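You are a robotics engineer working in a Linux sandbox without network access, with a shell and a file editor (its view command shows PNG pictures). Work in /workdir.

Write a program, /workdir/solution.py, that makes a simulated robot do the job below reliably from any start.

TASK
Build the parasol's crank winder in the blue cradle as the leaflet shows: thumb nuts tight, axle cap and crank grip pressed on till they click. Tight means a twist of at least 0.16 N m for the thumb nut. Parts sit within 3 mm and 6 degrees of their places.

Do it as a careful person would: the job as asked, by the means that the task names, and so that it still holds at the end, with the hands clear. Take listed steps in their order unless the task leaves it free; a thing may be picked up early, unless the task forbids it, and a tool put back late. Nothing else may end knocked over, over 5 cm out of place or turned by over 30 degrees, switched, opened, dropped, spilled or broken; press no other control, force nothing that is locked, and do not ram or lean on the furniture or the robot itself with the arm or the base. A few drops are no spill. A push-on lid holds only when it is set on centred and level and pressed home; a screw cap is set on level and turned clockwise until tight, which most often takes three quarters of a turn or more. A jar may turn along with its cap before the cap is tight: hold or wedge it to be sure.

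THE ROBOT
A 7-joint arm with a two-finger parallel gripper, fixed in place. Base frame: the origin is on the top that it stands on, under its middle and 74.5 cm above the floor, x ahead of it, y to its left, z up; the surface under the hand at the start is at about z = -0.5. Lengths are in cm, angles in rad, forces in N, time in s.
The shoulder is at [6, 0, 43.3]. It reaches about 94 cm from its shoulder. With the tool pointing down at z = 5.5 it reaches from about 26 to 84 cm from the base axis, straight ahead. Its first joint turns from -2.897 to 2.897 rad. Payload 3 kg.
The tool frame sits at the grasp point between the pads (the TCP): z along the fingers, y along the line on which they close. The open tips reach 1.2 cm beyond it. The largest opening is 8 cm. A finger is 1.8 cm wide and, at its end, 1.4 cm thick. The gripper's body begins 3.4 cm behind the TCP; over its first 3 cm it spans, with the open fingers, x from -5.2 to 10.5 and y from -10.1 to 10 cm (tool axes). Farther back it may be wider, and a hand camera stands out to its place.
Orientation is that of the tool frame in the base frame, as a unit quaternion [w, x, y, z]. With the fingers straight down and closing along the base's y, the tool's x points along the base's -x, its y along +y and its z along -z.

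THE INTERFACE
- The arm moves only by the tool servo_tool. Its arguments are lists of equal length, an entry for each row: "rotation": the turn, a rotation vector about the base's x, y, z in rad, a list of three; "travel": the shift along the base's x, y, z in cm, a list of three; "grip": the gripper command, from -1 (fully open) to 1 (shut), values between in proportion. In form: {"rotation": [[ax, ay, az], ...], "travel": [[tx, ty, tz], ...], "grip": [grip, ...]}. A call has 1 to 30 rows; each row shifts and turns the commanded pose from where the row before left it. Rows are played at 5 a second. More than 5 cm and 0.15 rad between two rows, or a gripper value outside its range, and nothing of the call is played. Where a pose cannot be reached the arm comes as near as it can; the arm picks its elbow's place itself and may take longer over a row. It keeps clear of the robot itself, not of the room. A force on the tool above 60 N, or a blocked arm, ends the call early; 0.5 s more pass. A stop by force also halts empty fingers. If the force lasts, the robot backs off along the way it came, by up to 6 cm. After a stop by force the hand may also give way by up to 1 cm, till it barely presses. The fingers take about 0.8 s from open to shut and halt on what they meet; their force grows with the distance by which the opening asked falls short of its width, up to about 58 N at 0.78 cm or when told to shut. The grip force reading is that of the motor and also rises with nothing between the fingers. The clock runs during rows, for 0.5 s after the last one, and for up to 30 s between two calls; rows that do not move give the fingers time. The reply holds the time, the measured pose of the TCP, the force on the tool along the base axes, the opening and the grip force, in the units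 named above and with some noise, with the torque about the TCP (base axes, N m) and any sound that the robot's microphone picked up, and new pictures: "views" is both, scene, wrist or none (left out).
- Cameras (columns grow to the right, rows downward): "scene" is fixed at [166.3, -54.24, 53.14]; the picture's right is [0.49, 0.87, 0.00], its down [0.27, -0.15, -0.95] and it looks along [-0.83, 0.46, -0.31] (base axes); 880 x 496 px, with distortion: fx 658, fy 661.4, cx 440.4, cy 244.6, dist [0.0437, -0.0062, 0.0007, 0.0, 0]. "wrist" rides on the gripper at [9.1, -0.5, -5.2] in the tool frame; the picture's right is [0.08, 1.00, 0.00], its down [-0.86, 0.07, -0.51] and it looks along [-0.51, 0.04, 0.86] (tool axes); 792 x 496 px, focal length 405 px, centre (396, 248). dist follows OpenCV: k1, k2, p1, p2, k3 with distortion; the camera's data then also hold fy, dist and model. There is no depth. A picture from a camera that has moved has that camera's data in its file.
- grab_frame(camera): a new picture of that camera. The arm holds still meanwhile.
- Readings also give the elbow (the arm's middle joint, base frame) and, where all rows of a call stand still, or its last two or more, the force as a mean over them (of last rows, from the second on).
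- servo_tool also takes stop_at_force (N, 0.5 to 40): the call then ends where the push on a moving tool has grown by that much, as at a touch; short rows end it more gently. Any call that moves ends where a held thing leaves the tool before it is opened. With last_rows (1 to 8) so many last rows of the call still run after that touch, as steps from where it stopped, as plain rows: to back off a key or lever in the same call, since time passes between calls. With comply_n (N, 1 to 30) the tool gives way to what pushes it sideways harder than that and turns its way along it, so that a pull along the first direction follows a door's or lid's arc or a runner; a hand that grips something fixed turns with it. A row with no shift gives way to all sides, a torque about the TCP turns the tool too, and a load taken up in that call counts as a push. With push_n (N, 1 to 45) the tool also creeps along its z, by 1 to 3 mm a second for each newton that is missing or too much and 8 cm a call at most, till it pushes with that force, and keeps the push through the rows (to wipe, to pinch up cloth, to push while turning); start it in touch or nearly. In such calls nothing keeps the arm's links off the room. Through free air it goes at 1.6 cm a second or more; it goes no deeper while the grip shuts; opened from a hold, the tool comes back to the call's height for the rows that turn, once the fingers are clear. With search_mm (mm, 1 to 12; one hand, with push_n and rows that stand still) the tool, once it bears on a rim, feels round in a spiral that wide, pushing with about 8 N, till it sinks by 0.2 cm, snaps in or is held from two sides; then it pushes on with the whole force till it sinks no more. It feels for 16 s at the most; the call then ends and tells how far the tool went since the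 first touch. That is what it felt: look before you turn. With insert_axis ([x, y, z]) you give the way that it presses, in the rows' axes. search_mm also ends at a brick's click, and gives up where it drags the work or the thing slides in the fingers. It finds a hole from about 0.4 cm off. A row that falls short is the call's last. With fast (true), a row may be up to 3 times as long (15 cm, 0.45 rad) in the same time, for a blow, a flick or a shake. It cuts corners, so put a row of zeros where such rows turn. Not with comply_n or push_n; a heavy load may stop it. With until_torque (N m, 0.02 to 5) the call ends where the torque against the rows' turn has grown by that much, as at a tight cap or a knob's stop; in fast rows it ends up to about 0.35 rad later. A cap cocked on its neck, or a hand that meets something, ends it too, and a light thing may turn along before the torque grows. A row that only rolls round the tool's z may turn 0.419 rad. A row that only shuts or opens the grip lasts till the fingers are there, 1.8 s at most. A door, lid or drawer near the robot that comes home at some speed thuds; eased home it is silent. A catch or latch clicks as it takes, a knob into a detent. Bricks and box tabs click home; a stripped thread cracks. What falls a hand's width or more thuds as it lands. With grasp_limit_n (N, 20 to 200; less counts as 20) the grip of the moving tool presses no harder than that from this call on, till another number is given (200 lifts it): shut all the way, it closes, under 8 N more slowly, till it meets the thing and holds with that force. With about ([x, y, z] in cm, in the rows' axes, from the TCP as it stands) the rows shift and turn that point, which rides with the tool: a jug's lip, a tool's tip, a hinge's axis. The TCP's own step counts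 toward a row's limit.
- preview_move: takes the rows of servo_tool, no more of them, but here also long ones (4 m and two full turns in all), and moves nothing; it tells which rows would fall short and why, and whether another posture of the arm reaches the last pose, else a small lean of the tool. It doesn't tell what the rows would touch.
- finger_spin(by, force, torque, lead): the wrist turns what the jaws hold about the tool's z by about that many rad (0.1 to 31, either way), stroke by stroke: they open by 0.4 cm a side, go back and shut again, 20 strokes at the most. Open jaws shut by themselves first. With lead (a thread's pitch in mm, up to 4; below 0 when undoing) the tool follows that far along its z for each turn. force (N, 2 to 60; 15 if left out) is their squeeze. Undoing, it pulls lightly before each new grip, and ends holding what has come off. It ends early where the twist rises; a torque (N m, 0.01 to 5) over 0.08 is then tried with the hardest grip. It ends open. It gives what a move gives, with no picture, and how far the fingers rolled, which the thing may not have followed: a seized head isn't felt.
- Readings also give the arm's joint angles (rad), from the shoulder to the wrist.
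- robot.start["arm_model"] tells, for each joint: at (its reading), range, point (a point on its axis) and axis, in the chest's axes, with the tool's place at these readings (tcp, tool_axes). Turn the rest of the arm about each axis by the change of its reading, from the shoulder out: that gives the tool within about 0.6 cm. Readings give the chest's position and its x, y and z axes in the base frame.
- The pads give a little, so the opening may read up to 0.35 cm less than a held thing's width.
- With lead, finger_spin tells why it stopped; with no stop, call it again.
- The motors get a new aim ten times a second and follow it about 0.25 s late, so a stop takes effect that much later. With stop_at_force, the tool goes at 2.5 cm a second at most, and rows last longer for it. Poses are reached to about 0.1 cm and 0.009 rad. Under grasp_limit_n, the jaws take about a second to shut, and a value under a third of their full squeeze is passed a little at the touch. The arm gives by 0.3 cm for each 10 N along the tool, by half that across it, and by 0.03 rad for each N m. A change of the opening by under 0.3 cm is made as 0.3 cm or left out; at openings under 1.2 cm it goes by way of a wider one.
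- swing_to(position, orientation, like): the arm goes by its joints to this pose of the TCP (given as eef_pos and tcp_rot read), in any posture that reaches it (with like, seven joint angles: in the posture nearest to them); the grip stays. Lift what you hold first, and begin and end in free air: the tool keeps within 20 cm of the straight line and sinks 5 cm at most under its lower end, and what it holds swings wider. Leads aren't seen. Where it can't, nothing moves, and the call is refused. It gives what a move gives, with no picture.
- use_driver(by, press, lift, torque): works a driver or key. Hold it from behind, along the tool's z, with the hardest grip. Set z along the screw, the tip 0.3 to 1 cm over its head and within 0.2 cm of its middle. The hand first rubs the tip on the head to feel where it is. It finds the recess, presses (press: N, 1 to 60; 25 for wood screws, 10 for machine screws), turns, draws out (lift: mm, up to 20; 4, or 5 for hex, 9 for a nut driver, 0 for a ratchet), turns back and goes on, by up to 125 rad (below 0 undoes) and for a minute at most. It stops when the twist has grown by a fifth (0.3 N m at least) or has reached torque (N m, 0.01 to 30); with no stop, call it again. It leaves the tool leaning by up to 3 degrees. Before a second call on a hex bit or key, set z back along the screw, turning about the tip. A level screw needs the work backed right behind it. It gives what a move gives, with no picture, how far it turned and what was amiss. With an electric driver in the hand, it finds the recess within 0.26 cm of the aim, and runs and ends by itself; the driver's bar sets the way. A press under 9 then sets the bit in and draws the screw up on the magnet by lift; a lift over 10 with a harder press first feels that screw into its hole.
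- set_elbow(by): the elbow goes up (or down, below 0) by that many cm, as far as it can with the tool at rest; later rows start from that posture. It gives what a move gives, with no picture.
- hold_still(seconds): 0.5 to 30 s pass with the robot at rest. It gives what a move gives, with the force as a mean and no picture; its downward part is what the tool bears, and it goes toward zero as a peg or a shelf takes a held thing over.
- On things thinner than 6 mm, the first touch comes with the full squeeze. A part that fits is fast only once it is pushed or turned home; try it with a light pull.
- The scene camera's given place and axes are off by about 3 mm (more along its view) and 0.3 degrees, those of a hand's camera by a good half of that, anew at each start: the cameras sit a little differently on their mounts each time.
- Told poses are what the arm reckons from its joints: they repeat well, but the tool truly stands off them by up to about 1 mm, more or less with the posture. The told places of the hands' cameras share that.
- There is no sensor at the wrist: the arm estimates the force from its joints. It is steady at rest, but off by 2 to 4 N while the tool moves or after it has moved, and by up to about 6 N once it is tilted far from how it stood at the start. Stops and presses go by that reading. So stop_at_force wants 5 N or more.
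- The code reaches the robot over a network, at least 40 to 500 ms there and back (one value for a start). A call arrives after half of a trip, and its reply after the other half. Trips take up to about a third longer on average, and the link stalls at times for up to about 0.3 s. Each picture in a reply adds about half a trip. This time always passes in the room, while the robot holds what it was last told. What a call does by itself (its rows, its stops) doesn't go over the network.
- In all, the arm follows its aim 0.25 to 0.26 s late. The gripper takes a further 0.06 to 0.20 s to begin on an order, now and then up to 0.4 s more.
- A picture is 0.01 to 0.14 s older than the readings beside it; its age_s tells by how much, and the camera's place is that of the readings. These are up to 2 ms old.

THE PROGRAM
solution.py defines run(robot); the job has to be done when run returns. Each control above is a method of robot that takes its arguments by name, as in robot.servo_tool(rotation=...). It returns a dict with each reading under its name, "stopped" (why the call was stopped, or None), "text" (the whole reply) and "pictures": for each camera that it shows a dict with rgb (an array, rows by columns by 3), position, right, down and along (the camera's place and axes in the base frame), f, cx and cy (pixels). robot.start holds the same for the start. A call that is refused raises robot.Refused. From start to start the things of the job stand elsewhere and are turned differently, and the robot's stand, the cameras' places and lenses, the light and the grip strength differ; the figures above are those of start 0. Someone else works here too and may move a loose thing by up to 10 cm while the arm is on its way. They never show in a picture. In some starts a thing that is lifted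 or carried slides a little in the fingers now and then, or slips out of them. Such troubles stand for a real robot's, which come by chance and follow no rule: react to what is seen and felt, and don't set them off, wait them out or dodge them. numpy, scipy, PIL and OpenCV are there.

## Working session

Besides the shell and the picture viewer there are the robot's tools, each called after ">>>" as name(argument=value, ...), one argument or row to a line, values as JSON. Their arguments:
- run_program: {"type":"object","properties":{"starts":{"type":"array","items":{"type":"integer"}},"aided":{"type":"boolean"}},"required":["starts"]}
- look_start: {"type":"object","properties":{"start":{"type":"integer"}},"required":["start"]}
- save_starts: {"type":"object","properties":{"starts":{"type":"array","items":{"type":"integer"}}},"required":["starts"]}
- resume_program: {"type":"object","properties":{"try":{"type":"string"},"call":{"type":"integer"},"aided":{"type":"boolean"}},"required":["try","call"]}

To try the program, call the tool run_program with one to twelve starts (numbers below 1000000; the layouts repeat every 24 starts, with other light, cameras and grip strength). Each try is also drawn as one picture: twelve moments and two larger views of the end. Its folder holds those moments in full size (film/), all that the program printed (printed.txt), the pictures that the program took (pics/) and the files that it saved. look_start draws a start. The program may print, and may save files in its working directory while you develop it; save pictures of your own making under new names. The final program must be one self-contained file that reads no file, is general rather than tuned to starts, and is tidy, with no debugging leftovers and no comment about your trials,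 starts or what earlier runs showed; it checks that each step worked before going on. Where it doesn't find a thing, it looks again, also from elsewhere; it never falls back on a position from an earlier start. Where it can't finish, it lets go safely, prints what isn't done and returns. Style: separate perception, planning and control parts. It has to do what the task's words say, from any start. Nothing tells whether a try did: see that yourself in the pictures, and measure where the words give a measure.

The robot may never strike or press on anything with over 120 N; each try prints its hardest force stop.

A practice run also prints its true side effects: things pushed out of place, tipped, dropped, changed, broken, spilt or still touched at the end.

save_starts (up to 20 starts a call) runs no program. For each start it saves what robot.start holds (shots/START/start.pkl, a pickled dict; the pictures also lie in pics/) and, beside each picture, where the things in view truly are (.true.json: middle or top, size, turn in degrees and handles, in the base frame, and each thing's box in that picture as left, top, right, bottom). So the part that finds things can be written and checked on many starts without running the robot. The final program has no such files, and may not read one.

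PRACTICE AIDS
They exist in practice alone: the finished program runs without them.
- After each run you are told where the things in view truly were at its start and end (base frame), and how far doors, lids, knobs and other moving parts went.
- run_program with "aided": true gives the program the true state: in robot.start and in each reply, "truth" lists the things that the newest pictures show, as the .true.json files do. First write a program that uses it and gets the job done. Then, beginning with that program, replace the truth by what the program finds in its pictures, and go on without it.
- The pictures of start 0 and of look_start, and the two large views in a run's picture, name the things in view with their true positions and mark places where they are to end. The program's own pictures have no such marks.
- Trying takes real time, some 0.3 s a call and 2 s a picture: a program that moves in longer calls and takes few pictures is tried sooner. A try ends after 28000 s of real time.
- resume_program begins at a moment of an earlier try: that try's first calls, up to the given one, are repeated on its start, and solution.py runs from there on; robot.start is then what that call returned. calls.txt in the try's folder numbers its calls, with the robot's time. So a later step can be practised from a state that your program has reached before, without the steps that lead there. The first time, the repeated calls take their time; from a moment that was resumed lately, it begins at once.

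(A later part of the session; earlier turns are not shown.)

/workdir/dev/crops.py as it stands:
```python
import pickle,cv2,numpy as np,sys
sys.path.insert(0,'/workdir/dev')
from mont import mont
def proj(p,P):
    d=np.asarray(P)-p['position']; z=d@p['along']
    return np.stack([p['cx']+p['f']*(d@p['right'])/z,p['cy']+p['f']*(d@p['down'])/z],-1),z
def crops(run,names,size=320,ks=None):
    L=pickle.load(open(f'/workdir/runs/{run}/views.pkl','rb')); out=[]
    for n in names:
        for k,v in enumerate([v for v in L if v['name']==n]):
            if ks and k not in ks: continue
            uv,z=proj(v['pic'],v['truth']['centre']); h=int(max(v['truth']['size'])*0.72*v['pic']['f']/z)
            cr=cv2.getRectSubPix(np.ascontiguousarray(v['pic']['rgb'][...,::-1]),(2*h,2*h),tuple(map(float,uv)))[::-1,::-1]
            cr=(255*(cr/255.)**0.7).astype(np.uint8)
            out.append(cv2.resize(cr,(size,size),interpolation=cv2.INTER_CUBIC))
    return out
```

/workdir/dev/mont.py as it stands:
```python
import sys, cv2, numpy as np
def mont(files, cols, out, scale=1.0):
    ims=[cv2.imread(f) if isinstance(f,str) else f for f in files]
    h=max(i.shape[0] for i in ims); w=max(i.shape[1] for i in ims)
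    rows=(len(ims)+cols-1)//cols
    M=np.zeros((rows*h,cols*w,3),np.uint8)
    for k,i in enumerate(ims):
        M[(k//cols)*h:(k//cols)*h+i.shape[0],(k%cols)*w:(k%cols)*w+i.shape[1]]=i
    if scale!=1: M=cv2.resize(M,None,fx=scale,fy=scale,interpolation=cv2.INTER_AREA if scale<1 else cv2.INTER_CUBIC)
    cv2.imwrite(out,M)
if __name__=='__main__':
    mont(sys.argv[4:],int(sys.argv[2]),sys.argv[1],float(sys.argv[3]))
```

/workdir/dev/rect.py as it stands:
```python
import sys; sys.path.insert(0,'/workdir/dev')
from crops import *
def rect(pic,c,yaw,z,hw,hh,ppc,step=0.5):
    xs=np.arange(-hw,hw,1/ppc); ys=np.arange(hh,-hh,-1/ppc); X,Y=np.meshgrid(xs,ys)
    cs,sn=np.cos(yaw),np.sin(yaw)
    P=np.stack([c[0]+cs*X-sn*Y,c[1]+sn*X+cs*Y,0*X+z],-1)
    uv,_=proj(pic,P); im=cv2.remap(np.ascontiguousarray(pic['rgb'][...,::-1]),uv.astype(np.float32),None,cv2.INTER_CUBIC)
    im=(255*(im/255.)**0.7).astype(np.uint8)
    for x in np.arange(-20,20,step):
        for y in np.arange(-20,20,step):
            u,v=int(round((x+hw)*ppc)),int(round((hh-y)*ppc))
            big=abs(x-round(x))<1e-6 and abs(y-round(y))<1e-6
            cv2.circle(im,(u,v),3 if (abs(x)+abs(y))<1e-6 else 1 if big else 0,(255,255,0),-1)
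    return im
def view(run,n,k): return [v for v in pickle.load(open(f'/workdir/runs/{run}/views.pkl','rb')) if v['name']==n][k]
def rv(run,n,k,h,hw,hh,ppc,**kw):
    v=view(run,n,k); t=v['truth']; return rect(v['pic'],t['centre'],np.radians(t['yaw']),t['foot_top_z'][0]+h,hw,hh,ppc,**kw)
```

View /workdir/view/m1.png

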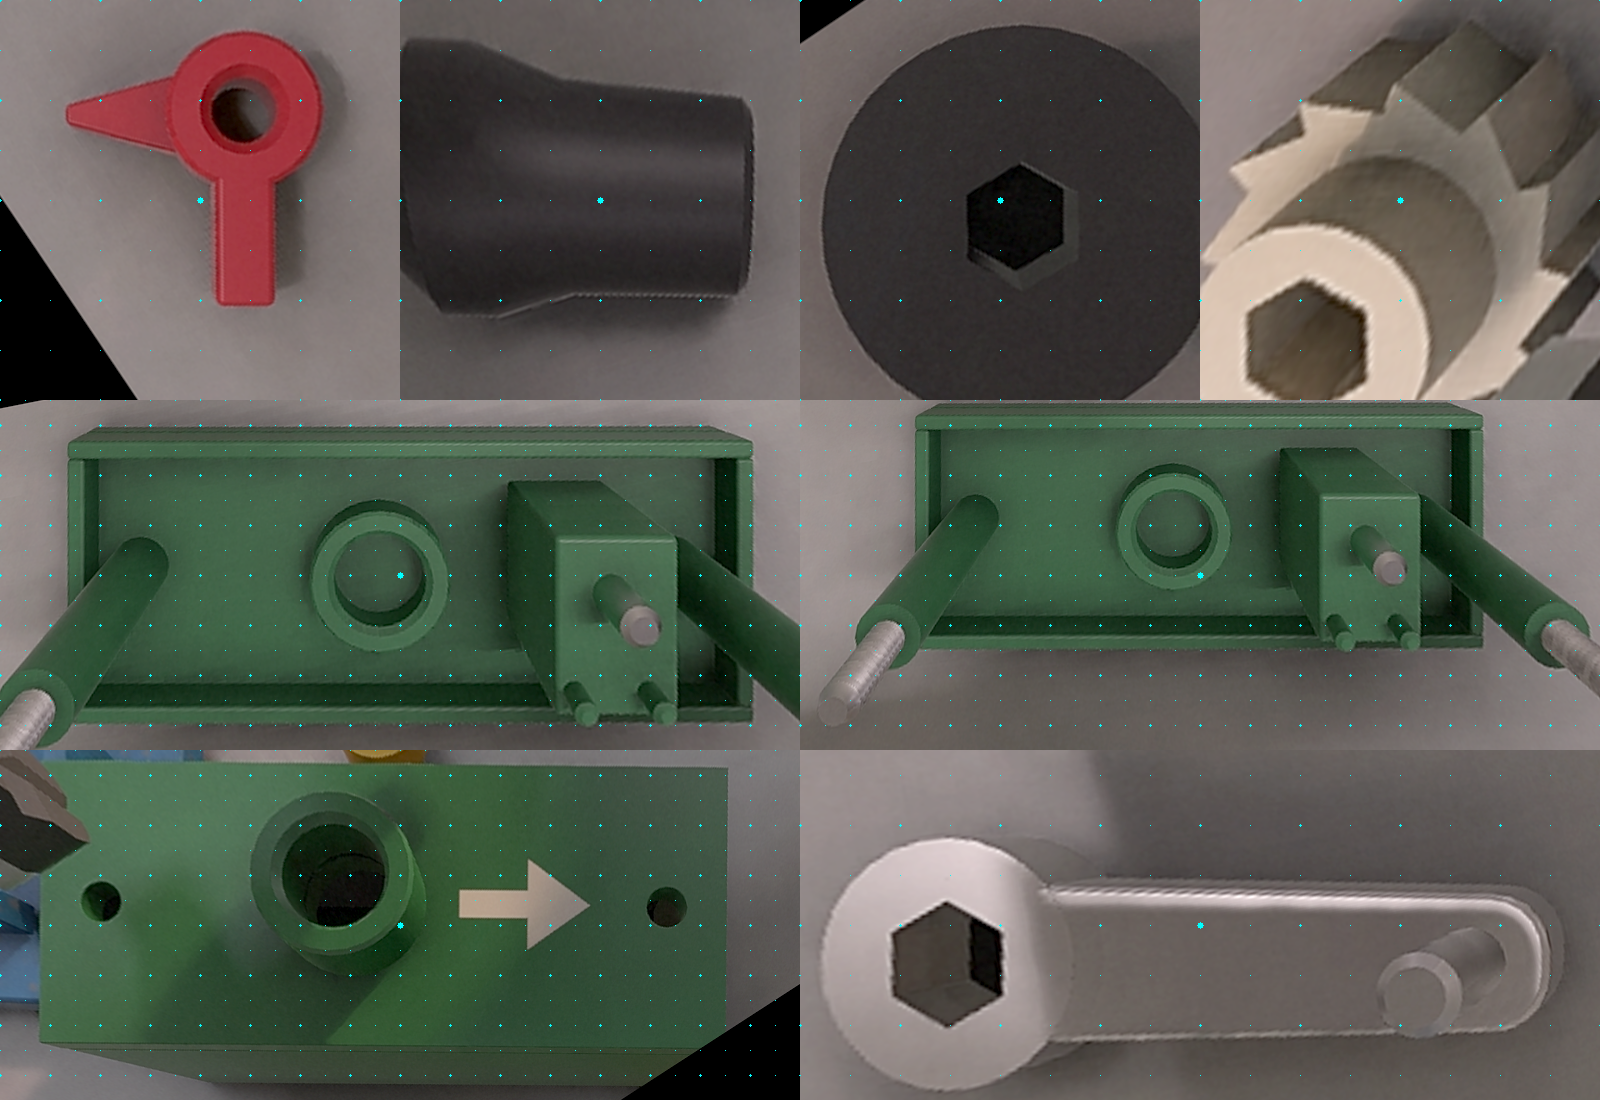

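```bash
mkdir -p /workdir/src && cd /workdir && cat > src/a_geometry.py <<'EOF'
"""Builds the parasol's crank winder in the blue cradle, step by step as the leaflet shows.

The file has five parts: geometry and part drawings, perception, planning, control, and the job.
Lengths are in cm, angles in rad, forces in N.
"""
import itertools
from functools import cached_property

import cv2
import numpy as np
from scipy import ndimage
from scipy.spatial.transform import Rotation

# ======================================================================================
# Geometry
# ======================================================================================

DEG = np.pi / 180
X_AXIS, Y_AXIS, UP = np.eye(3)


def unit(v):
    v = np.asarray(v, float)
    return v / np.maximum(np.linalg.norm(v, axis=-1, keepdims=True), 1e-12)


def wrap(angle, period=2 * np.pi):
    return (angle + period / 2) % period - period / 2


def rotation(vector):
    return Rotation.from_rotvec(np.array(vector, float)).as_matrix()


def rotation_vector(matrix):
    return Rotation.from_matrix(matrix).as_rotvec()


def heading(angle):
    return np.array([np.cos(angle), np.sin(angle), 0.0])


def angle_between(a, b):
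    return float(np.arccos(np.clip(unit(a) @ unit(b), -1, 1)))


def flat_distance(a, b):
    return float(np.hypot(a[0] - b[0], a[1] - b[1]))


class Pose:
    """A rigid transform; `a @ b` chains two, `a(points)` maps points."""

    def __init__(self, R=None, t=(0, 0, 0)):
        self.R = np.eye(3) if R is None else np.array(R, float)
        self.t = np.array(t, float)

    @staticmethod
    def at(x=0.0, y=0.0, z=0.0, yaw=0.0):
        return Pose(rotation(UP * yaw), (x, y, z))

    def __matmul__(self, other):
        return Pose(self.R @ other.R, self.R @ other.t + self.t)

    def __call__(self, points):
        return np.asarray(points, float) @ self.R.T + self.t

    @property
    def inv(self):
        return Pose(self.R.T, -self.R.T @ self.t)

    @property
    def axis(self):
        return self.R[:, 2]

    @property
    def yaw(self):
        return float(np.arctan2(self.R[1, 0] - self.R[0, 1], self.R[0, 0] + self.R[1, 1]))

    def shifted(self, by):
        return Pose(self.R, self.t + by)

    def turned(self, vector, about=None):
        turn = rotation(vector)
        about = self.t if about is None else np.asarray(about, float)
        return Pose(turn @ self.R, about + turn @ (self.t - about))

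    def step_to(self, other):
        """The shift and the turn (a rotation vector) that lead to the other pose."""
        return other.t - self.t, rotation_vector(other.R @ self.R.T)


def ring(radius, sides=48, at=(0, 0)):
    angles = (np.arange(sides) + 0.5) * 2 * np.pi / sides
    return np.c_[np.cos(angles), np.sin(angles)] * radius + at


def rectangle(x0, x1, y0, y1):
    return np.array([(x0, y0), (x1, y0), (x1, y1), (x0, y1)], float)


class Solid:
    """Counter-clockwise outlines at rising heights, joined into a body or a hole."""

    def __init__(self, layers, hole=False, paint="own"):
        self.rings = np.array([np.c_[outline, np.full(len(outline), z)] for outline, z in layers])
        self.hole = hole
        self.paint = paint

    def edges(self):
        """Each edge as its two ends and the normals of its two faces."""
        rings, ahead = self.rings, np.roll(self.rings, -1, axis=1)
        walls = unit(np.cross(ahead[1:] - rings[:-1], rings[1:] - ahead[:-1]))
        walls = -walls if self.hole else walls
        cap = np.broadcast_to(UP, walls[:1].shape)
        faces = np.concatenate([-cap, walls, cap])
        level = np.stack([rings, ahead, faces[:-1], faces[1:]], axis=2)
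        upright = np.stack([rings[:-1], rings[1:], np.roll(walls, 1, axis=1), walls], axis=2)
        return np.concatenate([level.reshape(-1, 4, 3), upright.reshape(-1, 4, 3)])

    def outline_at(self, z):
        heights = self.rings[:, 0, 2]
        if not heights[0] <= z < heights[-1]:
            return None
        k = np.searchsorted(heights, z, side="right") - 1
        share = (z - heights[k]) / (heights[k + 1] - heights[k])
        return (self.rings[k] * (1 - share) + self.rings[k + 1] * share)[:, :2]


def lathe(profile, at=(0, 0), **kind):
    return Solid([(ring(r, at=at), z) for r, z in profile], **kind)


def hexagon(profile, **kind):
    return Solid([(ring(flats / np.sqrt(3), 6), z) for flats, z in profile], **kind)


def prism(outline, z0, z1, **kind):
    return Solid([(np.array(outline, float), z) for z in (z0, z1)], **kind)


class Shape:
    """The drawing of a thing: its edges, for matching to pictures, and its volume, for hiding."""

    def __init__(self, *solids, folds=1, cell=0.05):
        self.solids = solids
        self.folds = folds  # how often it looks the same in one turn about z; 0 for round things
        self.cell = cell
        self.edges = np.concatenate([solid.edges() for solid in solids])
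        self.sharp = np.einsum("ij,ij->i", self.edges[:, 2], self.edges[:, 3]) < np.cos(25 * DEG)
        self.low, self.high = self.edges[:, 0].min(0), self.edges[:, 0].max(0)
        self.middle = (self.low + self.high) / 2
        self.radius = np.linalg.norm(self.high - self.low) / 2

    @cached_property
    def voxels(self):
        nx, ny, nz = np.ceil((self.high - self.low) / self.cell).astype(int)
        grid = np.zeros((nz, ny, nx), np.uint8)
        for solid in sorted(self.solids, key=lambda s: s.hole):
            for k in range(nz):
                outline = solid.outline_at(self.low[2] + (k + 0.5) * self.cell)
                if outline is not None:
                    corners = np.round(((outline - self.low[:2]) / self.cell - 0.5) * 16)
                    cv2.fillPoly(grid[k], [corners.astype(np.int32)], int(not solid.hole), shift=4)
        return ndimage.binary_erosion(grid.transpose(2, 1, 0))

    def contour(self, eye, spacing):
        """Samples (edge numbers, shares along them) of the edges that face an eye."""
        start, end = self.edges[:, 0], self.edges[:, 1]
        sight = unit(eye - (start + end) / 2)
        facing = np.einsum("ikj,ij->ik", self.edges[:, 2:], sight) > 0
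        shown = np.flatnonzero(np.where(self.sharp, facing.any(1), facing[:, 0] != facing[:, 1]))
        lengths = np.linalg.norm(np.cross((end - start)[shown], sight[shown]), axis=1) + 1e-9
        ends = np.cumsum(lengths)
        marks = np.arange(spacing / 2, ends[-1], spacing)
        k = np.searchsorted(ends, marks)
        return shown[k], 1 - (ends[k] - marks) / lengths[k]

    def hides(self, points, eye):
        """Which of the points this shape hides from an eye."""
        rays = unit(eye - points)
        rays[np.abs(rays) < 1e-9] = 1e-9
        a, b = (self.low - points) / rays, (self.high - points) / rays
        enter = np.maximum(np.minimum(a, b).max(1), self.cell)
        leave = np.maximum(a, b).min(1)
        hidden = np.zeros(len(points), bool)
        hit = np.flatnonzero(leave > enter)
        if len(hit):
            steps = enter[hit, None] + (leave - enter)[hit, None] * np.linspace(0, 1, 40) ** 1.5
            samples = points[hit, None] + rays[hit, None] * steps[..., None]
            cells = np.clip(((samples - self.low) / self.cell).astype(int), 0, np.array(self.voxels.shape) - 1)
            hidden[hit] = self.voxels[cells[..., 0], cells[..., 1], cells[..., 2]].any(1)
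        return hidden


class Body:
    """A shape at a pose and a size."""

    def __init__(self, shape, pose, scale=1.0):
        self.shape, self.pose, self.scale = shape, pose, scale

    def __call__(self, points):
        return self.pose(np.asarray(points, float) * self.scale)

    def local(self, points):
        return (np.asarray(points) - self.pose.t) @ self.pose.R / self.scale

    def moved_to(self, pose):
        return Body(self.shape, pose, self.scale)

    @property
    def middle(self):
        return self(self.shape.middle)

    @property
    def radius(self):
        return self.shape.radius * self.scale
EOF
cat > src/c_fit.py <<'EOF'
# ======================================================================================
# Perception: matching drawings to pictures
# ======================================================================================


class Mount:
    """How a camera truly sits, against its told pose."""

    def __init__(self):
        self.error = Pose()


class View:
    """A picture, its camera, and the bodies (such as fingers) known to stand in it."""

    DIRECTIONS = 12

    def __init__(self, picture, mount, tool=None, blockers=()):
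        self.rgb = np.ascontiguousarray(picture["rgb"], np.uint8)
        axes = np.column_stack([picture[name] for name in ("right", "down", "along")])
        self.told = Pose(Rotation.from_matrix(axes).as_matrix(), picture["position"])
        self.focal = np.array([picture["f"], picture.get("fy", picture["f"])], float)
        self.centre = np.array([picture["cx"], picture["cy"]], float) - 0.5
        self.distortion = np.array(picture.get("dist", (0, 0)), float)[:2]
        self.size = np.array(self.rgb.shape[1::-1])
        self.mount, self.tool, self.blockers = mount, tool, list(blockers)
        self._edge_maps = {}

    @property
    def pose(self):
        return self.told @ self.mount.error

    def to_camera(self, points):
        pose = self.pose
        return (np.asarray(points, float) - pose.t) @ pose.R

    def project(self, points):
        seen = self.to_camera(points)
        flat = np.clip(seen[..., :2] / np.maximum(seen[..., 2:], 1e-3), -2, 2)
        r2 = (flat ** 2).sum(-1, keepdims=True)
        return flat * (1 + r2 * (self.distortion[0] + np.minimum(r2, 1) * self.distortion[1])) * self.focal + self.centre

    def at_height(self, pixels, z):
        """Where the rays through these pixels come down to a height."""
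        flat = (np.asarray(pixels, float) - self.centre) / self.focal
        r2 = (flat ** 2).sum(-1, keepdims=True)
        flat = flat / (1 + r2 * (self.distortion[0] + r2 * self.distortion[1]))
        pose = self.pose
        rays = np.concatenate([flat, np.ones_like(r2)], -1) @ pose.R.T
        return pose.t + rays * (z - pose.t[2]) / np.minimum(rays[..., 2:], -1e-3)

    def frames(self, pixels, margin=4):
        return ((pixels >= margin) & (pixels <= self.size - 1 - margin)).all(-1)

    def pixel_size(self, point):
        return max(self.to_camera(point)[2], 3.0) / self.focal[0]

    def shows(self, points, bodies=()):
        """Which points are in the picture and not hidden."""
        points, eye = np.atleast_2d(points), self.pose.t
        shown = self.frames(self.project(points))
        rays = unit(points - eye)
        for body in [*bodies, *self.blockers]:
            offset = body.middle - eye
            near = np.flatnonzero(shown & (offset @ offset - (rays @ offset) ** 2 < body.radius ** 2))
            if len(near):
                shown[near] = ~body.shape.hides(body.local(points[near]), body.local(eye))
        return shown

    @cached_property
    def gradients(self):
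        """Colour slopes along columns and rows, in units of the picture's grain."""
        mix = np.array([[0.33, 0.45, 0.22], [0.5, -0.5, 0], [0.22, 0.22, -0.44]], np.float32)
        image = cv2.GaussianBlur(cv2.transform(np.log(self.rgb + np.float32(30)), mix), (0, 0), 0.8)
        across = cv2.Scharr(image, cv2.CV_32F, 1, 0) / 32
        down = cv2.Scharr(image, cv2.CV_32F, 0, 1) / 32
        grain = max(1.5 * float(np.median(np.linalg.norm(across[::3, ::3], axis=2))), 0.002)
        return across / grain, down / grain

    def edge_maps(self, slack):
        """For each direction, how sure an edge lies within `slack` pixels (0 to 255)."""
        if slack not in self._edge_maps:
            across, down = self.gradients
            xx, xy, yy = (np.einsum("ijk,ijk->ij", a, b) for a, b in ((across, across), (across, down), (down, down)))
            xx, xy, yy = (cv2.GaussianBlur(a, (0, 0), 0.7) for a in (xx, xy, yy))
            strength = np.sqrt(np.sqrt((xx - yy) ** 2 + 4 * xy ** 2))
            ridge = np.maximum(strength - cv2.blur(strength, (9, 9)) * 0.7, 0)
            sure = ridge ** 2 / (ridge ** 2 + 2.0 ** 2)
            direction = np.round(np.arctan2(2 * xy, xx - yy) / (2 * np.pi) * 256).astype(int).astype(np.uint8)
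            maps = []
            for k in range(self.DIRECTIONS):
                off = wrap((np.arange(256) / 256 - k / self.DIRECTIONS) * np.pi, np.pi)
                layer = sure * cv2.LUT(direction, (255 * np.exp(-0.5 * (off / (15 * DEG)) ** 2)).astype(np.float32))
                disc = cv2.getStructuringElement(cv2.MORPH_ELLIPSE, (2 * slack + 1,) * 2)
                maps.append(cv2.GaussianBlur(cv2.dilate(layer.astype(np.uint8), disc), (0, 0), 0.5 * slack + 0.2))
            self._edge_maps[slack] = np.array(maps)
        return self._edge_maps[slack]


class Contour:
    """The points of a body's edges that a view should show."""

    def __init__(self, body, view, others=(), spacing=2.5):
        self.view = view
        self.edge, self.share = body.shape.contour(
            body.local(view.pose.t), spacing * view.pixel_size(body.middle) / body.scale)
        start, end = body.shape.edges[self.edge, 0], body.shape.edges[self.edge, 1]
        points = start + (end - start) * self.share[:, None]
        shown = view.shows(body(points), [body, *others]) if len(points) else np.zeros(0, bool)
        self.edge, self.share, self.points = self.edge[shown], self.share[shown], points[shown]
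        self.pixels = view.project(body(self.points))
        self.tangents = unit(view.project(body(self.points + 0.01 * unit(end - start)[shown])) - self.pixels)
        self.normals = self.tangents[:, ::-1] * (1, -1)

    def __len__(self):
        return len(self.points)

    def find_edges(self, reach):
        """The picture's strongest edges across the contour: their offsets in pixels, and strengths."""
        steps = np.arange(-reach, reach + 0.01, 0.5)
        line = self.pixels[:, None] + self.normals[:, None] * steps[:, None]
        across, down = (
            sum(cv2.remap(slopes, (line + self.tangents[:, None] * side).astype(np.float32), None, cv2.INTER_CUBIC)
                for side in (-1.2, 0, 1.2)) / 3
            for slopes in self.view.gradients)

        def slope(way):
            return np.linalg.norm(across * way[:, None, :1] + down * way[:, None, 1:], axis=2)

        strength = slope(self.normals)
        before, here, after = strength[:, :-2], strength[:, 1:-1], strength[:, 2:]
        peak = (here > before) & (here >= after) & (here > 2 * slope(self.tangents)[:, 1:-1])
        offsets = steps[1:-1] + 0.25 * (before - after) / np.minimum(before - 2 * here + after, -1e-9)
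        best = np.argsort(-here * peak, axis=1)[:, :4]
        return np.take_along_axis(offsets * peak, best, 1), np.take_along_axis(here * peak, best, 1)

    def match(self, reach, tolerance):
        """For each point, the offset to its likeliest edge and how much that counts (0 to 1)."""
        offsets, strengths = self.find_edges(reach)
        best = np.argmax(strengths / (1 + (offsets / (1.5 * tolerance)) ** 2) ** 2, axis=1)[:, None]
        offset, strength = (np.take_along_axis(a, best, 1)[:, 0] for a in (offsets, strengths))
        return offset, strength ** 4 / (strength ** 4 + 3.0 ** 4) / (1 + (offset / (2 * tolerance)) ** 2) ** 2

    def pull(self, world_points):
        """How the offset across the contour grows, in pixels, as each point moves in the base frame."""
        seen = self.view.to_camera(world_points)
        flat = self.normals * self.view.focal / seen[:, 2:]
        return np.c_[flat, -(flat * seen[:, :2]).sum(1) / seen[:, 2]] @ self.view.pose.R.T


def leeway(shift=1.0, height=0.03, tilt=0.0, turn=0.3, size=0.0):
    """How far a fit may expect a body to be off: shifts, turns and size, as standard deviations."""
    return np.maximum([shift, shift, height, tilt, tilt, turn, size], 1e-5)


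class Fit:
    """A body's pose refined until its edges lie on those of the pictures.

    With `mount`, the error of that camera's seat is refined along with it; the views must then be
    from well-spread tool poses, each of which may be a little off by itself.
    """

    PIXEL_NOISE = 1.5
    MOUNT_LEEWAY = np.repeat([0.2, 0.2 * DEG], 3)
    POSTURE_LEEWAY = 0.015

    def __init__(self, body, views, freedom, others=(), mount=None, axes=None, tolerances=(3, 2, 1.2, 0.8, 0.6, 0.6)):
        self.body, self.views, self.others, self.mount = body, views, others, mount
        self.axes = np.eye(3) if axes is None else axes
        spread = np.array(freedom, float)
        self.moved = np.zeros(7)
        if mount:
            spread = np.r_[spread, self.MOUNT_LEEWAY, np.full(3 * len(views), self.POSTURE_LEEWAY)]
            self.moved = np.r_[self.moved, mount.error.t, rotation_vector(mount.error.R), np.zeros(3 * len(views))]
        for tolerance in tolerances:
            rows, offsets, weights = self._measure(tolerance)
            self.count = len(weights)
            self.support = float(weights.mean()) if self.count else 0.0
            weights = weights / self.PIXEL_NOISE ** 2
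            covariance = np.linalg.inv((rows.T * weights) @ rows + np.diag(spread ** -2))
            self._apply(covariance @ ((rows.T * weights) @ offsets - self.moved / spread ** 2))
        self.doubt = np.sqrt(np.diag(covariance))

    def _measure(self, tolerance):
        rows, offsets, weights = [np.zeros((0, len(self.moved)))], [[]], [[]]
        self.matches = []
        for k, view in enumerate(self.views):
            own = slice(13 + 3 * k, 16 + 3 * k)
            body = self.body.moved_to(self.body.pose.shifted(self.moved[own])) if self.mount else self.body
            contour = Contour(body, view, self.others)
            if len(contour) < 5:
                continue
            offset, weight = contour.match(2 * tolerance + 2, tolerance)
            points = body(contour.points)
            pull, arms = contour.pull(points), points - body.middle
            row = np.zeros((len(contour), len(self.moved)))
            row[:, :7] = np.c_[pull @ self.axes, np.cross(arms, pull) @ self.axes,
                               ((points - body.pose.t) * pull).sum(1)]
            if self.mount:
                seen_pull = pull @ view.pose.R
                row[:, 7:13] = -np.c_[seen_pull, np.cross(view.to_camera(points), seen_pull)]
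                row[:, own] = pull
            self.matches.append((contour, offset, weight))
            rows.append(row), offsets.append(offset), weights.append(weight)
        return np.concatenate(rows), np.concatenate(offsets), np.concatenate(weights)

    def _apply(self, step):
        self.moved += step
        pose = self.body.pose.turned(self.axes @ step[3:6], about=self.body.middle).shifted(self.axes @ step[:3])
        self.body = Body(self.body.shape, pose, self.body.scale * (1 + step[6]))
        if self.mount:
            self.mount.error = self.mount.error @ Pose(rotation(step[10:13]), step[7:10])


def sweep(guesses, views, span, others=(), keep=3, slack=2):
    """Slides each guessed body over the table by up to `span`; gives the best (score, body) pairs."""
    pixel = min(view.pixel_size(guesses[0].middle) for view in views)
    marks = np.arange(-span, span + 1e-9, max(slack * pixel, span / 25))
    shifts = np.array(list(itertools.product(marks - marks.mean(), repeat=2)))
    found = []
    for body in guesses:
        total, count = np.zeros(len(shifts)), 0
        for view in views:
            contour = Contour(body, view, others, spacing=max(2.0, body.radius / view.pixel_size(body.middle) / 9))
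            if len(contour) < 8:
                continue
            slide = shifts @ (view.project(body.middle + np.eye(3)[:2]) - view.project(body.middle))
            layer = np.round(np.arctan2(contour.normals[:, 1], contour.normals[:, 0]) / np.pi * View.DIRECTIONS)
            spots = np.round(contour.pixels).astype(int) @ (1, view.size[0])
            spots += layer.astype(int) % View.DIRECTIONS * view.size.prod()
            steps = np.round(slide).astype(int) @ (1, view.size[0])
            total += view.edge_maps(slack).take(spots[:, None] + steps, mode="clip").sum(0)
            count += len(contour)
        best = np.argmax(total)
        found.append((total[best] / 255 / (count + 5), body.moved_to(body.pose.shifted([*shifts[best], 0]))))
    return sorted(found, key=lambda pair: -pair[0])[:keep]
EOF
cat > dev/params.py <<'EOF'
from lib import *
def bore(r,mouth,top,depth=None,at=(0,0),z0=0):
    depth=mouth-r if depth is None else depth
    return lathe([(r,z0),(r,top-depth),(mouth,top)],at=at,hole=True)
def pin(r,z0,z1,ch,at): return lathe([(r,z0),(r,z1-ch),(r-ch,z1)],at=at,paint='steel')
def bush(R=1.25,r=0.87,z=0.7,h=1.4,b=0.62,m=0.75,ch=0.1):
    return Shape(lathe([(r-ch,0),(r,ch),(r,z),(R,z),(R,h)]),bore(b,m,h),folds=0)
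def nut(R=1.07,h=1.3,b=0.3,m=0.43,ch=0.08):
    return Shape(lathe([(R,0.05),(R,h-ch),(R-ch,h)]),bore(b,m,h),folds=0)
def cap(R=1.0,h=1.5,z=1.2,r=0.7):
    return Shape(lathe([(R,0),(R,z),(r,h)]),folds=0)
def spool(R=2.0,h=1.6,t=0.2,r=1.85,af=1.12):
    return Shape(lathe([(R,0),(R,t),(r,t),(r,h-t),(R,h-t),(R,h)]),hexagon([(af,0),(af,h)],hole=True),folds=6)
def ratchet(R=1.75,r=1.45,z=0.7,h=1.3,hub=1.1,af=1.12,a0=0.0,a1=0.0):
    o=[p for k in range(12) for p in (R*heading(k*30*DEG+a0)[:2],r*heading(k*30*DEG+a1)[:2])]
    return Shape(prism(o,0,z),lathe([(hub,z),(hub,h)]),hexagon([(af,0),(af,h)],hole=True),folds=6)
def arc(r,a0,a1,at=(0,0),n=36):
    a=np.linspace(a0,a1,n); return np.c_[np.cos(a),np.sin(a)]*r+at
def pawl(R=0.75,h=1.1,b=0.31,m=0.45,w=0.3,L=2.0,tip=1.9,tw=0.1,rw=0.4,th=0.6):
    a=np.arcsin(w/R)
    o=np.r_[arc(R,-np.pi/2+a,1.5*np.pi-a),[(-w,-L),(w,-L)]]
    return Shape(prism(o,0,h),prism([(-tip,tw),(-tip,-tw),(-0.6,-rw),(-0.3,0),(-0.6,rw)],0,th),bore(b,m,h))
def grip(r0=0.8,r1=0.9,z1=0.1,r2=1.0,z2=1.9,R=1.2,z3=2.6,z4=3.1,r5=0.8,h=3.5,b=0.38,m=0.5):
    return Shape(lathe([(r0,0),(r1,z1),(r2,z2),(R,z3),(R,z4),(r5,h)]),lathe([(m,0),(b,m-b),(b,1.9)],hole=True),folds=0)
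def crank(R=1.3,h=1.0,af=1.12,w=0.8,w2=0.7,e=5.1,px=5.1,pr=0.35,top=2.8,ch=0.1):
    a=np.arcsin(w/R)
    o=np.r_[arc(R,a,2*np.pi-a),arc(w2,-np.pi/2,np.pi/2,(e,0),12)]
    return Shape(prism(o,0,h),pin(pr,h,top,ch,(px,0)),hexagon([(af,0),(af,h)],hole=True))
def axle(af=1.04,z=7.1,ch=0.1,af2=0.86,r=0.4,h=8.2,ch2=0.1):
    return Shape(hexagon([(af,0),(af,z-ch),(af2,z)]),pin(r,z,h,ch2,(0,0)),folds=6)
def block(a=3.0,b=2.5,h=2.6,r=0.68):
    return Shape(prism(rectangle(-a,a,-b,b),0,h),lathe([(r,0.4),(r,h)],hole=True),folds=2)
def case(a=6.8,b=2.8,h=1.2,t=0.3,fl=0.4,bx=-0.6,bR=1.35,bh=1.2,br=0.92,bm=1.05,px=5.6,pr=0.55,ph=5.0,sr=0.28,sh=6.5,x0=2.1,x1=4.1,y0=-1.0,y1=2.0,kh=3.5,qx=3.1,qy=1.0,qr=0.28,qh=4.4,gx=0.62,gy=-0.5,gr=0.18,gh=4.0):
    w=1e-3
    wall=[(-a,-b),(a,-b),(a,b),(-a,b),(-a,-b+w),(-a+t,-b+t+w),(-a+t,b-t),(a-t,b-t),(a-t,-b+t),(-a+t,-b+t)]
    return Shape(prism(rectangle(-a,a,-b,b),0,h),prism(rectangle(-a+t,a-t,-b+t,b-t),fl,h,hole=True),
        lathe([(bR,fl),(bR,bh)],at=(bx,0)),bore(br,bm,bh,at=(bx,0),z0=fl),
        *[lathe([(pr,fl),(pr,ph)],at=(x,0)) for x in (-px,px)],*[pin(sr,ph,sh,0.08,(x,0)) for x in (-px,px)],
        prism(rectangle(x0,x1,y0,y1),fl,kh),pin(qr,kh,qh,0.08,(qx,qy)),*[lathe([(gr,kh),(gr,gh)],at=(qx+s*gx,gy)) for s in (-1,1)])
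def hood(a=6.8,b=2.8,h=4.1,bx=-0.6,bR=1.35,bh=4.9,br=0.92,bm=1.05,px=5.6,pr=0.39,x0=1.5,x1=2.85,x2=4.1,w0=0.28,w1=0.9):
    return Shape(prism(rectangle(-a,a,-b,b),0,h),lathe([(bR,h),(bR,bh)],at=(bx,0)),bore(br,bm,bh,at=(bx,0)),
        *[lathe([(pr,0),(pr,h)],at=(x,0),hole=True) for x in (-px,px)],
        prism([(x0,-w0),(x1,-w0),(x1,-w1),(x2,0),(x1,w1),(x1,w0),(x0,w0)],h-0.5,h+0.01,paint='white'))
def cradle(a=9.5,b=5.5,h=0.6,sx=4.8,sl=0.9,i=0.05,o=0.85,top=1.5,ch=0.3,cz=0.4,el=1.4,bx=8.6,by=4.6,br=0.38):
    S=[prism(rectangle(-a,a,-b,b),0,h)]
    for s in (1,-1):
        for x in (-sx,sx):
            S.append(Solid([(s*rectangle(x-sl,x+sl,2.8+i+c,2.8+o),z) for c,z in ((0,h),(0,top-cz),(ch,top))]))
        S.append(Solid([(s*rectangle(6.8+i+c,6.8+o,-el,el),z) for c,z in ((0,h),(0,top-cz),(ch,top))]))
        S+=[lathe([(br,h),(br,h+0.1)],at=(s*bx,y),paint='steel') for y in (-by,by)]
    return Shape(*S,folds=2)
EOF
sed -i 's/for solid in sorted(self.solids, key=lambda s: s.hole):/for solid in self.solids:/' src/a_geometry.py
cat > dev/lib.py <<'EOF'
import glob as _g, sys, pickle, json, time
for _f in sorted(_g.glob('/workdir/src/*.py')):
    exec(compile(open(_f).read(),_f,'exec'))
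sys.path.insert(0,'/workdir/dev')
from mont import mont
np.set_printoptions(suppress=True,precision=3,linewidth=200)
def overlay(view,bodies,size=400,others=(),zoom=1.15,centre=None,half=None,flip=True,dots=True):
    b=bodies[0]; c=view.project(b.middle if centre is None else centre); h=half or max(20,b.radius/view.pixel_size(b.middle)*zoom)
    k=size/(2*h); M=np.array([[k,0,size/2-k*c[0]],[0,k,size/2-k*c[1]]])
    im=cv2.warpAffine(view.rgb[...,::-1],M,(size,size),flags=cv2.INTER_CUBIC); im=(255*(im/255.)**0.7).astype(np.uint8)
    for b in bodies if dots else []:
        ct=Contour(b,view,[o for o in [*bodies,*others] if o is not b],spacing=max(1.5,5/k))
        if len(ct)==0: continue
        off,w=ct.match(3,0.6)
        for p,ww in zip(ct.pixels@M[:,:2].T+M[:,2],w):
            cv2.circle(im,tuple(np.round(p*16).astype(int)),12,(0,255,255) if ww>0.4 else (255,0,255),-1,cv2.LINE_AA,4)
    return np.ascontiguousarray(im[::-1,::-1]) if flip else im
def label(im,t): cv2.putText(im,t,(3,14),0,0.45,(255,255,255),1,cv2.LINE_AA); return im
EOF
cat > dev/dims.py <<'EOF'
from params import *
import inspect
def load(run):
    m=Mount(); L=pickle.load(open(f'/workdir/runs/{run}/views.pkl','rb'))
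    for v in L: v['view']=View(v['pic'],m)
    return m,L
def truth_body(shape,t,z):
    R=rotation(UP*t['yaw']*DEG); p=np.array(t['centre'])-R@shape.middle; p[2]=z
    return Body(shape,Pose(R,p))
def refine(fn,body,views,fixed=(),others=(),fr=None,P=None,it=5):
    P={**{k:v.default for k,v in inspect.signature(fn).parameters.items()},**(P or {})}; keys=[k for k in P if k not in fixed]
    for i in range(it):
        tol=[2,1.5,1,0.7,0.7,0.6,0.6,0.6][i]
        f=Fit(body,views,leeway(height=0.1) if fr is None else fr,others,tolerances=(tol,tol)); body=f.body
        D=[(fn(**{**P,k:P[k]+1e-3}).edges-body.shape.edges)/1e-3 for k in keys]
        A=[];b=[];W=[]; n=len(keys); nv=len(f.matches)
        for j,(c,off,w) in enumerate(f.matches):
            pull=c.pull(body(c.points)); row=np.zeros((len(c),n+3+3*nv))
            for q,d in enumerate(D):
                dp=d[c.edge,0]*(1-c.share[:,None])+d[c.edge,1]*c.share[:,None]
                row[:,q]=((dp@body.pose.R.T)*pull).sum(1)*body.scale
            row[:,n:n+3]=pull; row[:,n+3+3*j:n+6+3*j]=pull
            A.append(row);b.append(off);W.append(w)
        A=np.concatenate(A);b=np.concatenate(b);W=np.concatenate(W)
        H=(A.T*W)@A+np.diag(np.r_[np.full(n+3,0.1),np.full(3*nv,0.008)]**-2.)
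        x=np.linalg.solve(H,(A.T*W)@b)
        for q,k in enumerate(keys): P[k]+=x[q]
        body=Body(fn(**P),body.pose.shifted(x[n:n+3]),body.scale)
    print(fn.__name__,'sup %.2f'%f.support,body.pose.t,'yaw %.1f'%(body.pose.yaw/DEG),', '.join(f'{k}={P[k]:.3f}' for k in keys))
    return body,P
EOF
cat > dev/d1.py <<'EOF'
from dims import *
out=[]
for run,nm,fn,z in (('010_start3','green winder case',case,-0.5),('010_start23','green hood',hood,-0.7)):
    m,L=load(run); V=[v for v in L if v['name']==nm]; views=[v['view'] for v in V]
    b=truth_body(fn(),V[0]['truth'],z); t0=time.time()
    f=Fit(b,views,leeway(height=0.3),mount=m,tolerances=(10,8,6,4,3,2,1.5,1,1)); print(f.support,f.body.pose.t,m.error.t,rotation_vector(m.error.R)/DEG,time.time()-t0)
    b,P=refine(fn,f.body,views,fixed=('a',))
    f=Fit(b,views,leeway(height=0.3),mount=m); print(f.support,f.body.pose.t,m.error.t,rotation_vector(m.error.R)/DEG,f.moved[13:])
    b,P=refine(fn,f.body,views,fixed=('a',),P=P)
    out+=[overlay(v,[b],530,zoom=0.9) for v in views[1:4]]
    pickle.dump((m.error.R,m.error.t),open(f'/workdir/runs/{run}/mount.pkl','wb'))
mont(out,3,'/workdir/view/m1.png')
EOF
cd dev && python3 d1.py
```

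```text
0.7177924620063664 [ 41.957 -18.869  -0.32 ] [-0.261  0.016 -0.22 ] [ 0.355 -0.054  0.023] 1.3519151210784912
case sup 0.68 [ 41.961 -18.868  -0.402] yaw 141.1 b=2.803, h=1.293, t=0.319, fl=0.537, bx=-0.602, bR=1.353, bh=1.335, br=0.928, bm=1.047, px=5.594, pr=0.556, ph=4.997, sr=0.288, sh=6.477, x0=2.130, x1=4.072, y0=-1.073, y1=1.925, kh=3.541, qx=3.015, qy=0.912, qr=0.290, qh=4.656, gx=0.636, gy=-0.576, gr=0.140, gh=4.037
0.7202326088566272 [ 41.96  -18.869  -0.441] [-0.271 -0.033 -0.171] [ 0.237 -0.027  0.03 ] [ 0.006  0.017 -0.017 -0.027  0.014  0.027  0.021  0.003 -0.025  0.008 -0.017  0.021 -0.007 -0.017 -0.006]
case sup 0.71 [ 41.96  -18.868  -0.417] yaw 141.1 b=2.802, h=1.270, t=0.319, fl=0.519, bx=-0.601, bR=1.354, bh=1.315, br=0.927, bm=1.046, px=5.597, pr=0.559, ph=4.961, sr=0.291, sh=6.432, x0=2.129, x1=4.080, y0=-1.095, y1=1.787, kh=3.506, qx=3.006, qy=0.900, qr=0.293, qh=4.634, gx=0.605, gy=-0.698, gr=0.169, gh=4.065
0.705339615812532 [32.505 14.716 -0.618] [-0.095 -0.288 -0.319] [ 0.142 -0.089  0.024] 0.7662920951843262
hood sup 0.73 [32.498 14.714 -0.543] yaw 177.4 b=2.789, h=4.030, bx=-0.606, bR=1.392, bh=4.934, br=0.918, bm=1.042, px=5.609, pr=0.390, x0=1.495, x1=2.846, x2=4.092, w0=0.276, w1=0.909
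0.7920906977475209 [32.502 14.714 -0.553] [-0.108 -0.299 -0.298] [ 0.072 -0.03  -0.059] [-0.003  0.005  0.014 -0.008 -0.002 -0.022  0.011  0.007 -0.008  0.005 -0.007  0.026 -0.004 -0.003 -0.011]
hood sup 0.77 [32.501 14.714 -0.527] yaw 177.5 b=2.788, h=4.006, bx=-0.605, bR=1.392, bh=4.909, br=0.918, bm=1.042, px=5.607, pr=0.390, x0=1.496, x1=2.846, x2=4.092, w0=0.276, w1=0.911
```

View /workdir/view/m1.png

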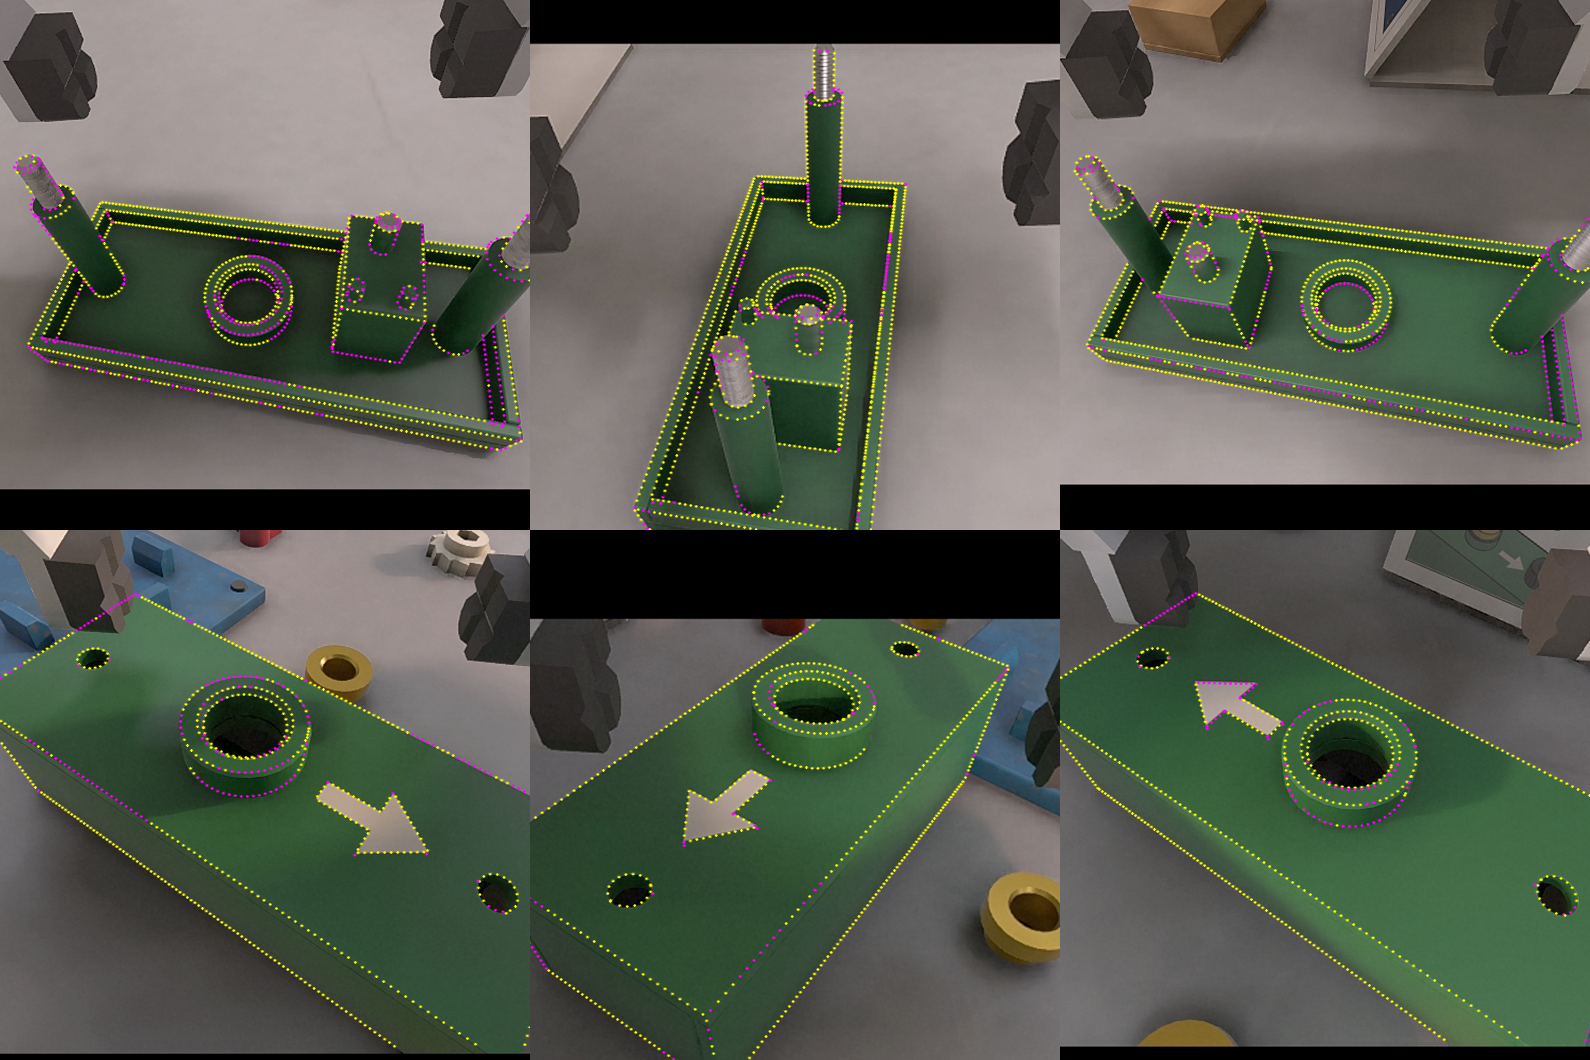

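```bash
cd /workdir/dev && cat > d2.py <<'EOF'
from dims import *
out=[]
for run,z in (('010_start3',-0.47),('010_start23',-0.53)):
    m,L=load(run); m.error=Pose(*pickle.load(open(f'/workdir/runs/{run}/mount.pkl','rb')))
    for nm,fn in (('brass bush',bush),('thumb nut',nut),('red axle cap',cap),('cord spool',spool),('red pawl',pawl),('crank arm',crank),('hex axle',axle),('crank grip',grip)):
        V=[v for v in L if v['name']==nm]; views=[v['view'] for v in V]
        if not V: continue
        b=truth_body(fn(),V[0]['truth'],z); fr=leeway(height=0.06)
        if fn is axle: b.pose.t[2]+=0.4
        if fn is grip:
            G=[]
            for y in np.arange(0,360,8)*DEG:
                R=rotation(UP*y)@rotation(Y_AXIS*83*DEG); p=np.array(V[0]['truth']['centre'])-R@b.shape.middle; p[2]=z+0.88
                G.append(b.moved_to(Pose(R,p)))
            b=sweep(G,views,0.4)[0][1]; fr=leeway(height=0.06,tilt=0.02)
        b=Fit(b,views,fr,tolerances=(6,4,3,2)).body
        b,P=refine(fn,b,views,fr=fr,it=7,fixed=('h',) if fn not in (crank,) else ('top',))
        if fn is grip: print(np.degrees(np.arccos(b.pose.axis[2])))
        if run.endswith('23'): out+=[overlay(v,[b],265,zoom=0.9) for v in views[1:3]]
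mont(out,6,'/workdir/view/m1.png')
EOF
python3 d2.py; python3 - <<'EOF'
import sys; sys.path.insert(0,'/workdir/dev')
from rect import *
d=pickle.load(open('/workdir/shots/2/start.pkl','rb')); p=d['pictures']['wrist']
L=pickle.load(open('/workdir/runs/010_start23/views.pkl','rb'))
best=[]
for w in L:
    im=w['pic']['rgb'].astype(int); best.append(((im[...,2]>im[...,0]*1.4)).sum())
k=np.argsort(best)[::-1][:2]; print(k,[L[i]['name'] for i in k])
mont([np.ascontiguousarray(L[i]['pic']['rgb'][...,::-1]) for i in k],2,'/workdir/view/m2.png')
EOF
```

```text
bush sup 0.63 [56.433 17.29  -0.445] yaw 125.8 R=1.243, r=1.003, z=0.793, b=0.636, m=0.735, ch=0.235
nut sup 0.60 [40.624 45.73  -0.459] yaw -99.7 R=1.108, b=0.331, m=0.453, ch=0.069
cap sup 0.68 [65.211 33.948 -0.43 ] yaw -65.4 R=0.988, z=1.168, r=0.698
pawl sup 0.54 [37.798 35.653 -0.442] yaw 14.4 R=0.775, b=0.327, m=0.451, w=0.275, L=1.970, tip=1.832, tw=0.088, rw=0.434, th=0.672
crank sup 0.60 [30.917 29.24  -0.453] yaw 36.0 R=1.246, h=0.995, af=1.098, w=0.752, w2=0.695, e=5.239, px=5.194, pr=0.350, ch=0.105
axle sup 0.52 [44.682  0.41  -0.053] yaw 67.4 af=1.047, z=7.104, ch=0.016, af2=1.047, r=0.399, ch2=0.101
grip sup 0.69 [47.86  35.151  0.431] yaw 19.2 r0=0.795, r1=0.890, z1=0.098, r2=0.917, z2=1.759, R=1.177, z3=2.623, z4=3.103, r5=0.782, b=0.380, m=0.500
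83.14634732167025
bush sup 0.71 [48.615 17.271 -0.504] yaw -31.5 R=1.246, r=0.949, z=0.788, b=0.634, m=0.735, ch=0.159
nut sup 0.66 [51.591 -2.721 -0.539] yaw 123.9 R=1.112, b=0.330, m=0.455, ch=0.068
cap sup 0.56 [44.017 22.275 -0.526] yaw -172.8 R=0.995, z=1.158, r=0.702
spool sup 0.67 [ 41.946 -12.445  -0.528] yaw 38.5 R=2.009, t=0.243, r=1.851, af=1.110
pawl sup 0.62 [42.325  0.035 -0.484] yaw 69.4 R=0.758, b=0.326, m=0.453, w=0.267, L=1.988, tip=1.834, tw=0.094, rw=0.429, th=0.672
crank sup 0.61 [ 54.271 -10.086  -0.534] yaw -14.8 R=1.258, h=0.983, af=1.102, w=0.781, w2=0.698, e=5.264, px=5.227, pr=0.352, ch=0.106
axle sup 0.50 [64.116 20.974 -0.11 ] yaw 36.4 af=1.047, z=7.059, ch=-0.031, af2=1.017, r=0.402, ch2=0.105
grip sup 0.59 [45.834 -5.505  0.392] yaw -87.3 r0=0.774, r1=0.875, z1=0.082, r2=0.912, z2=1.727, R=1.192, z3=2.691, z4=3.094, r5=0.798, b=0.324, m=0.402
84.15097519745702
[2 4] ['brass bush', 'brass bush']
```

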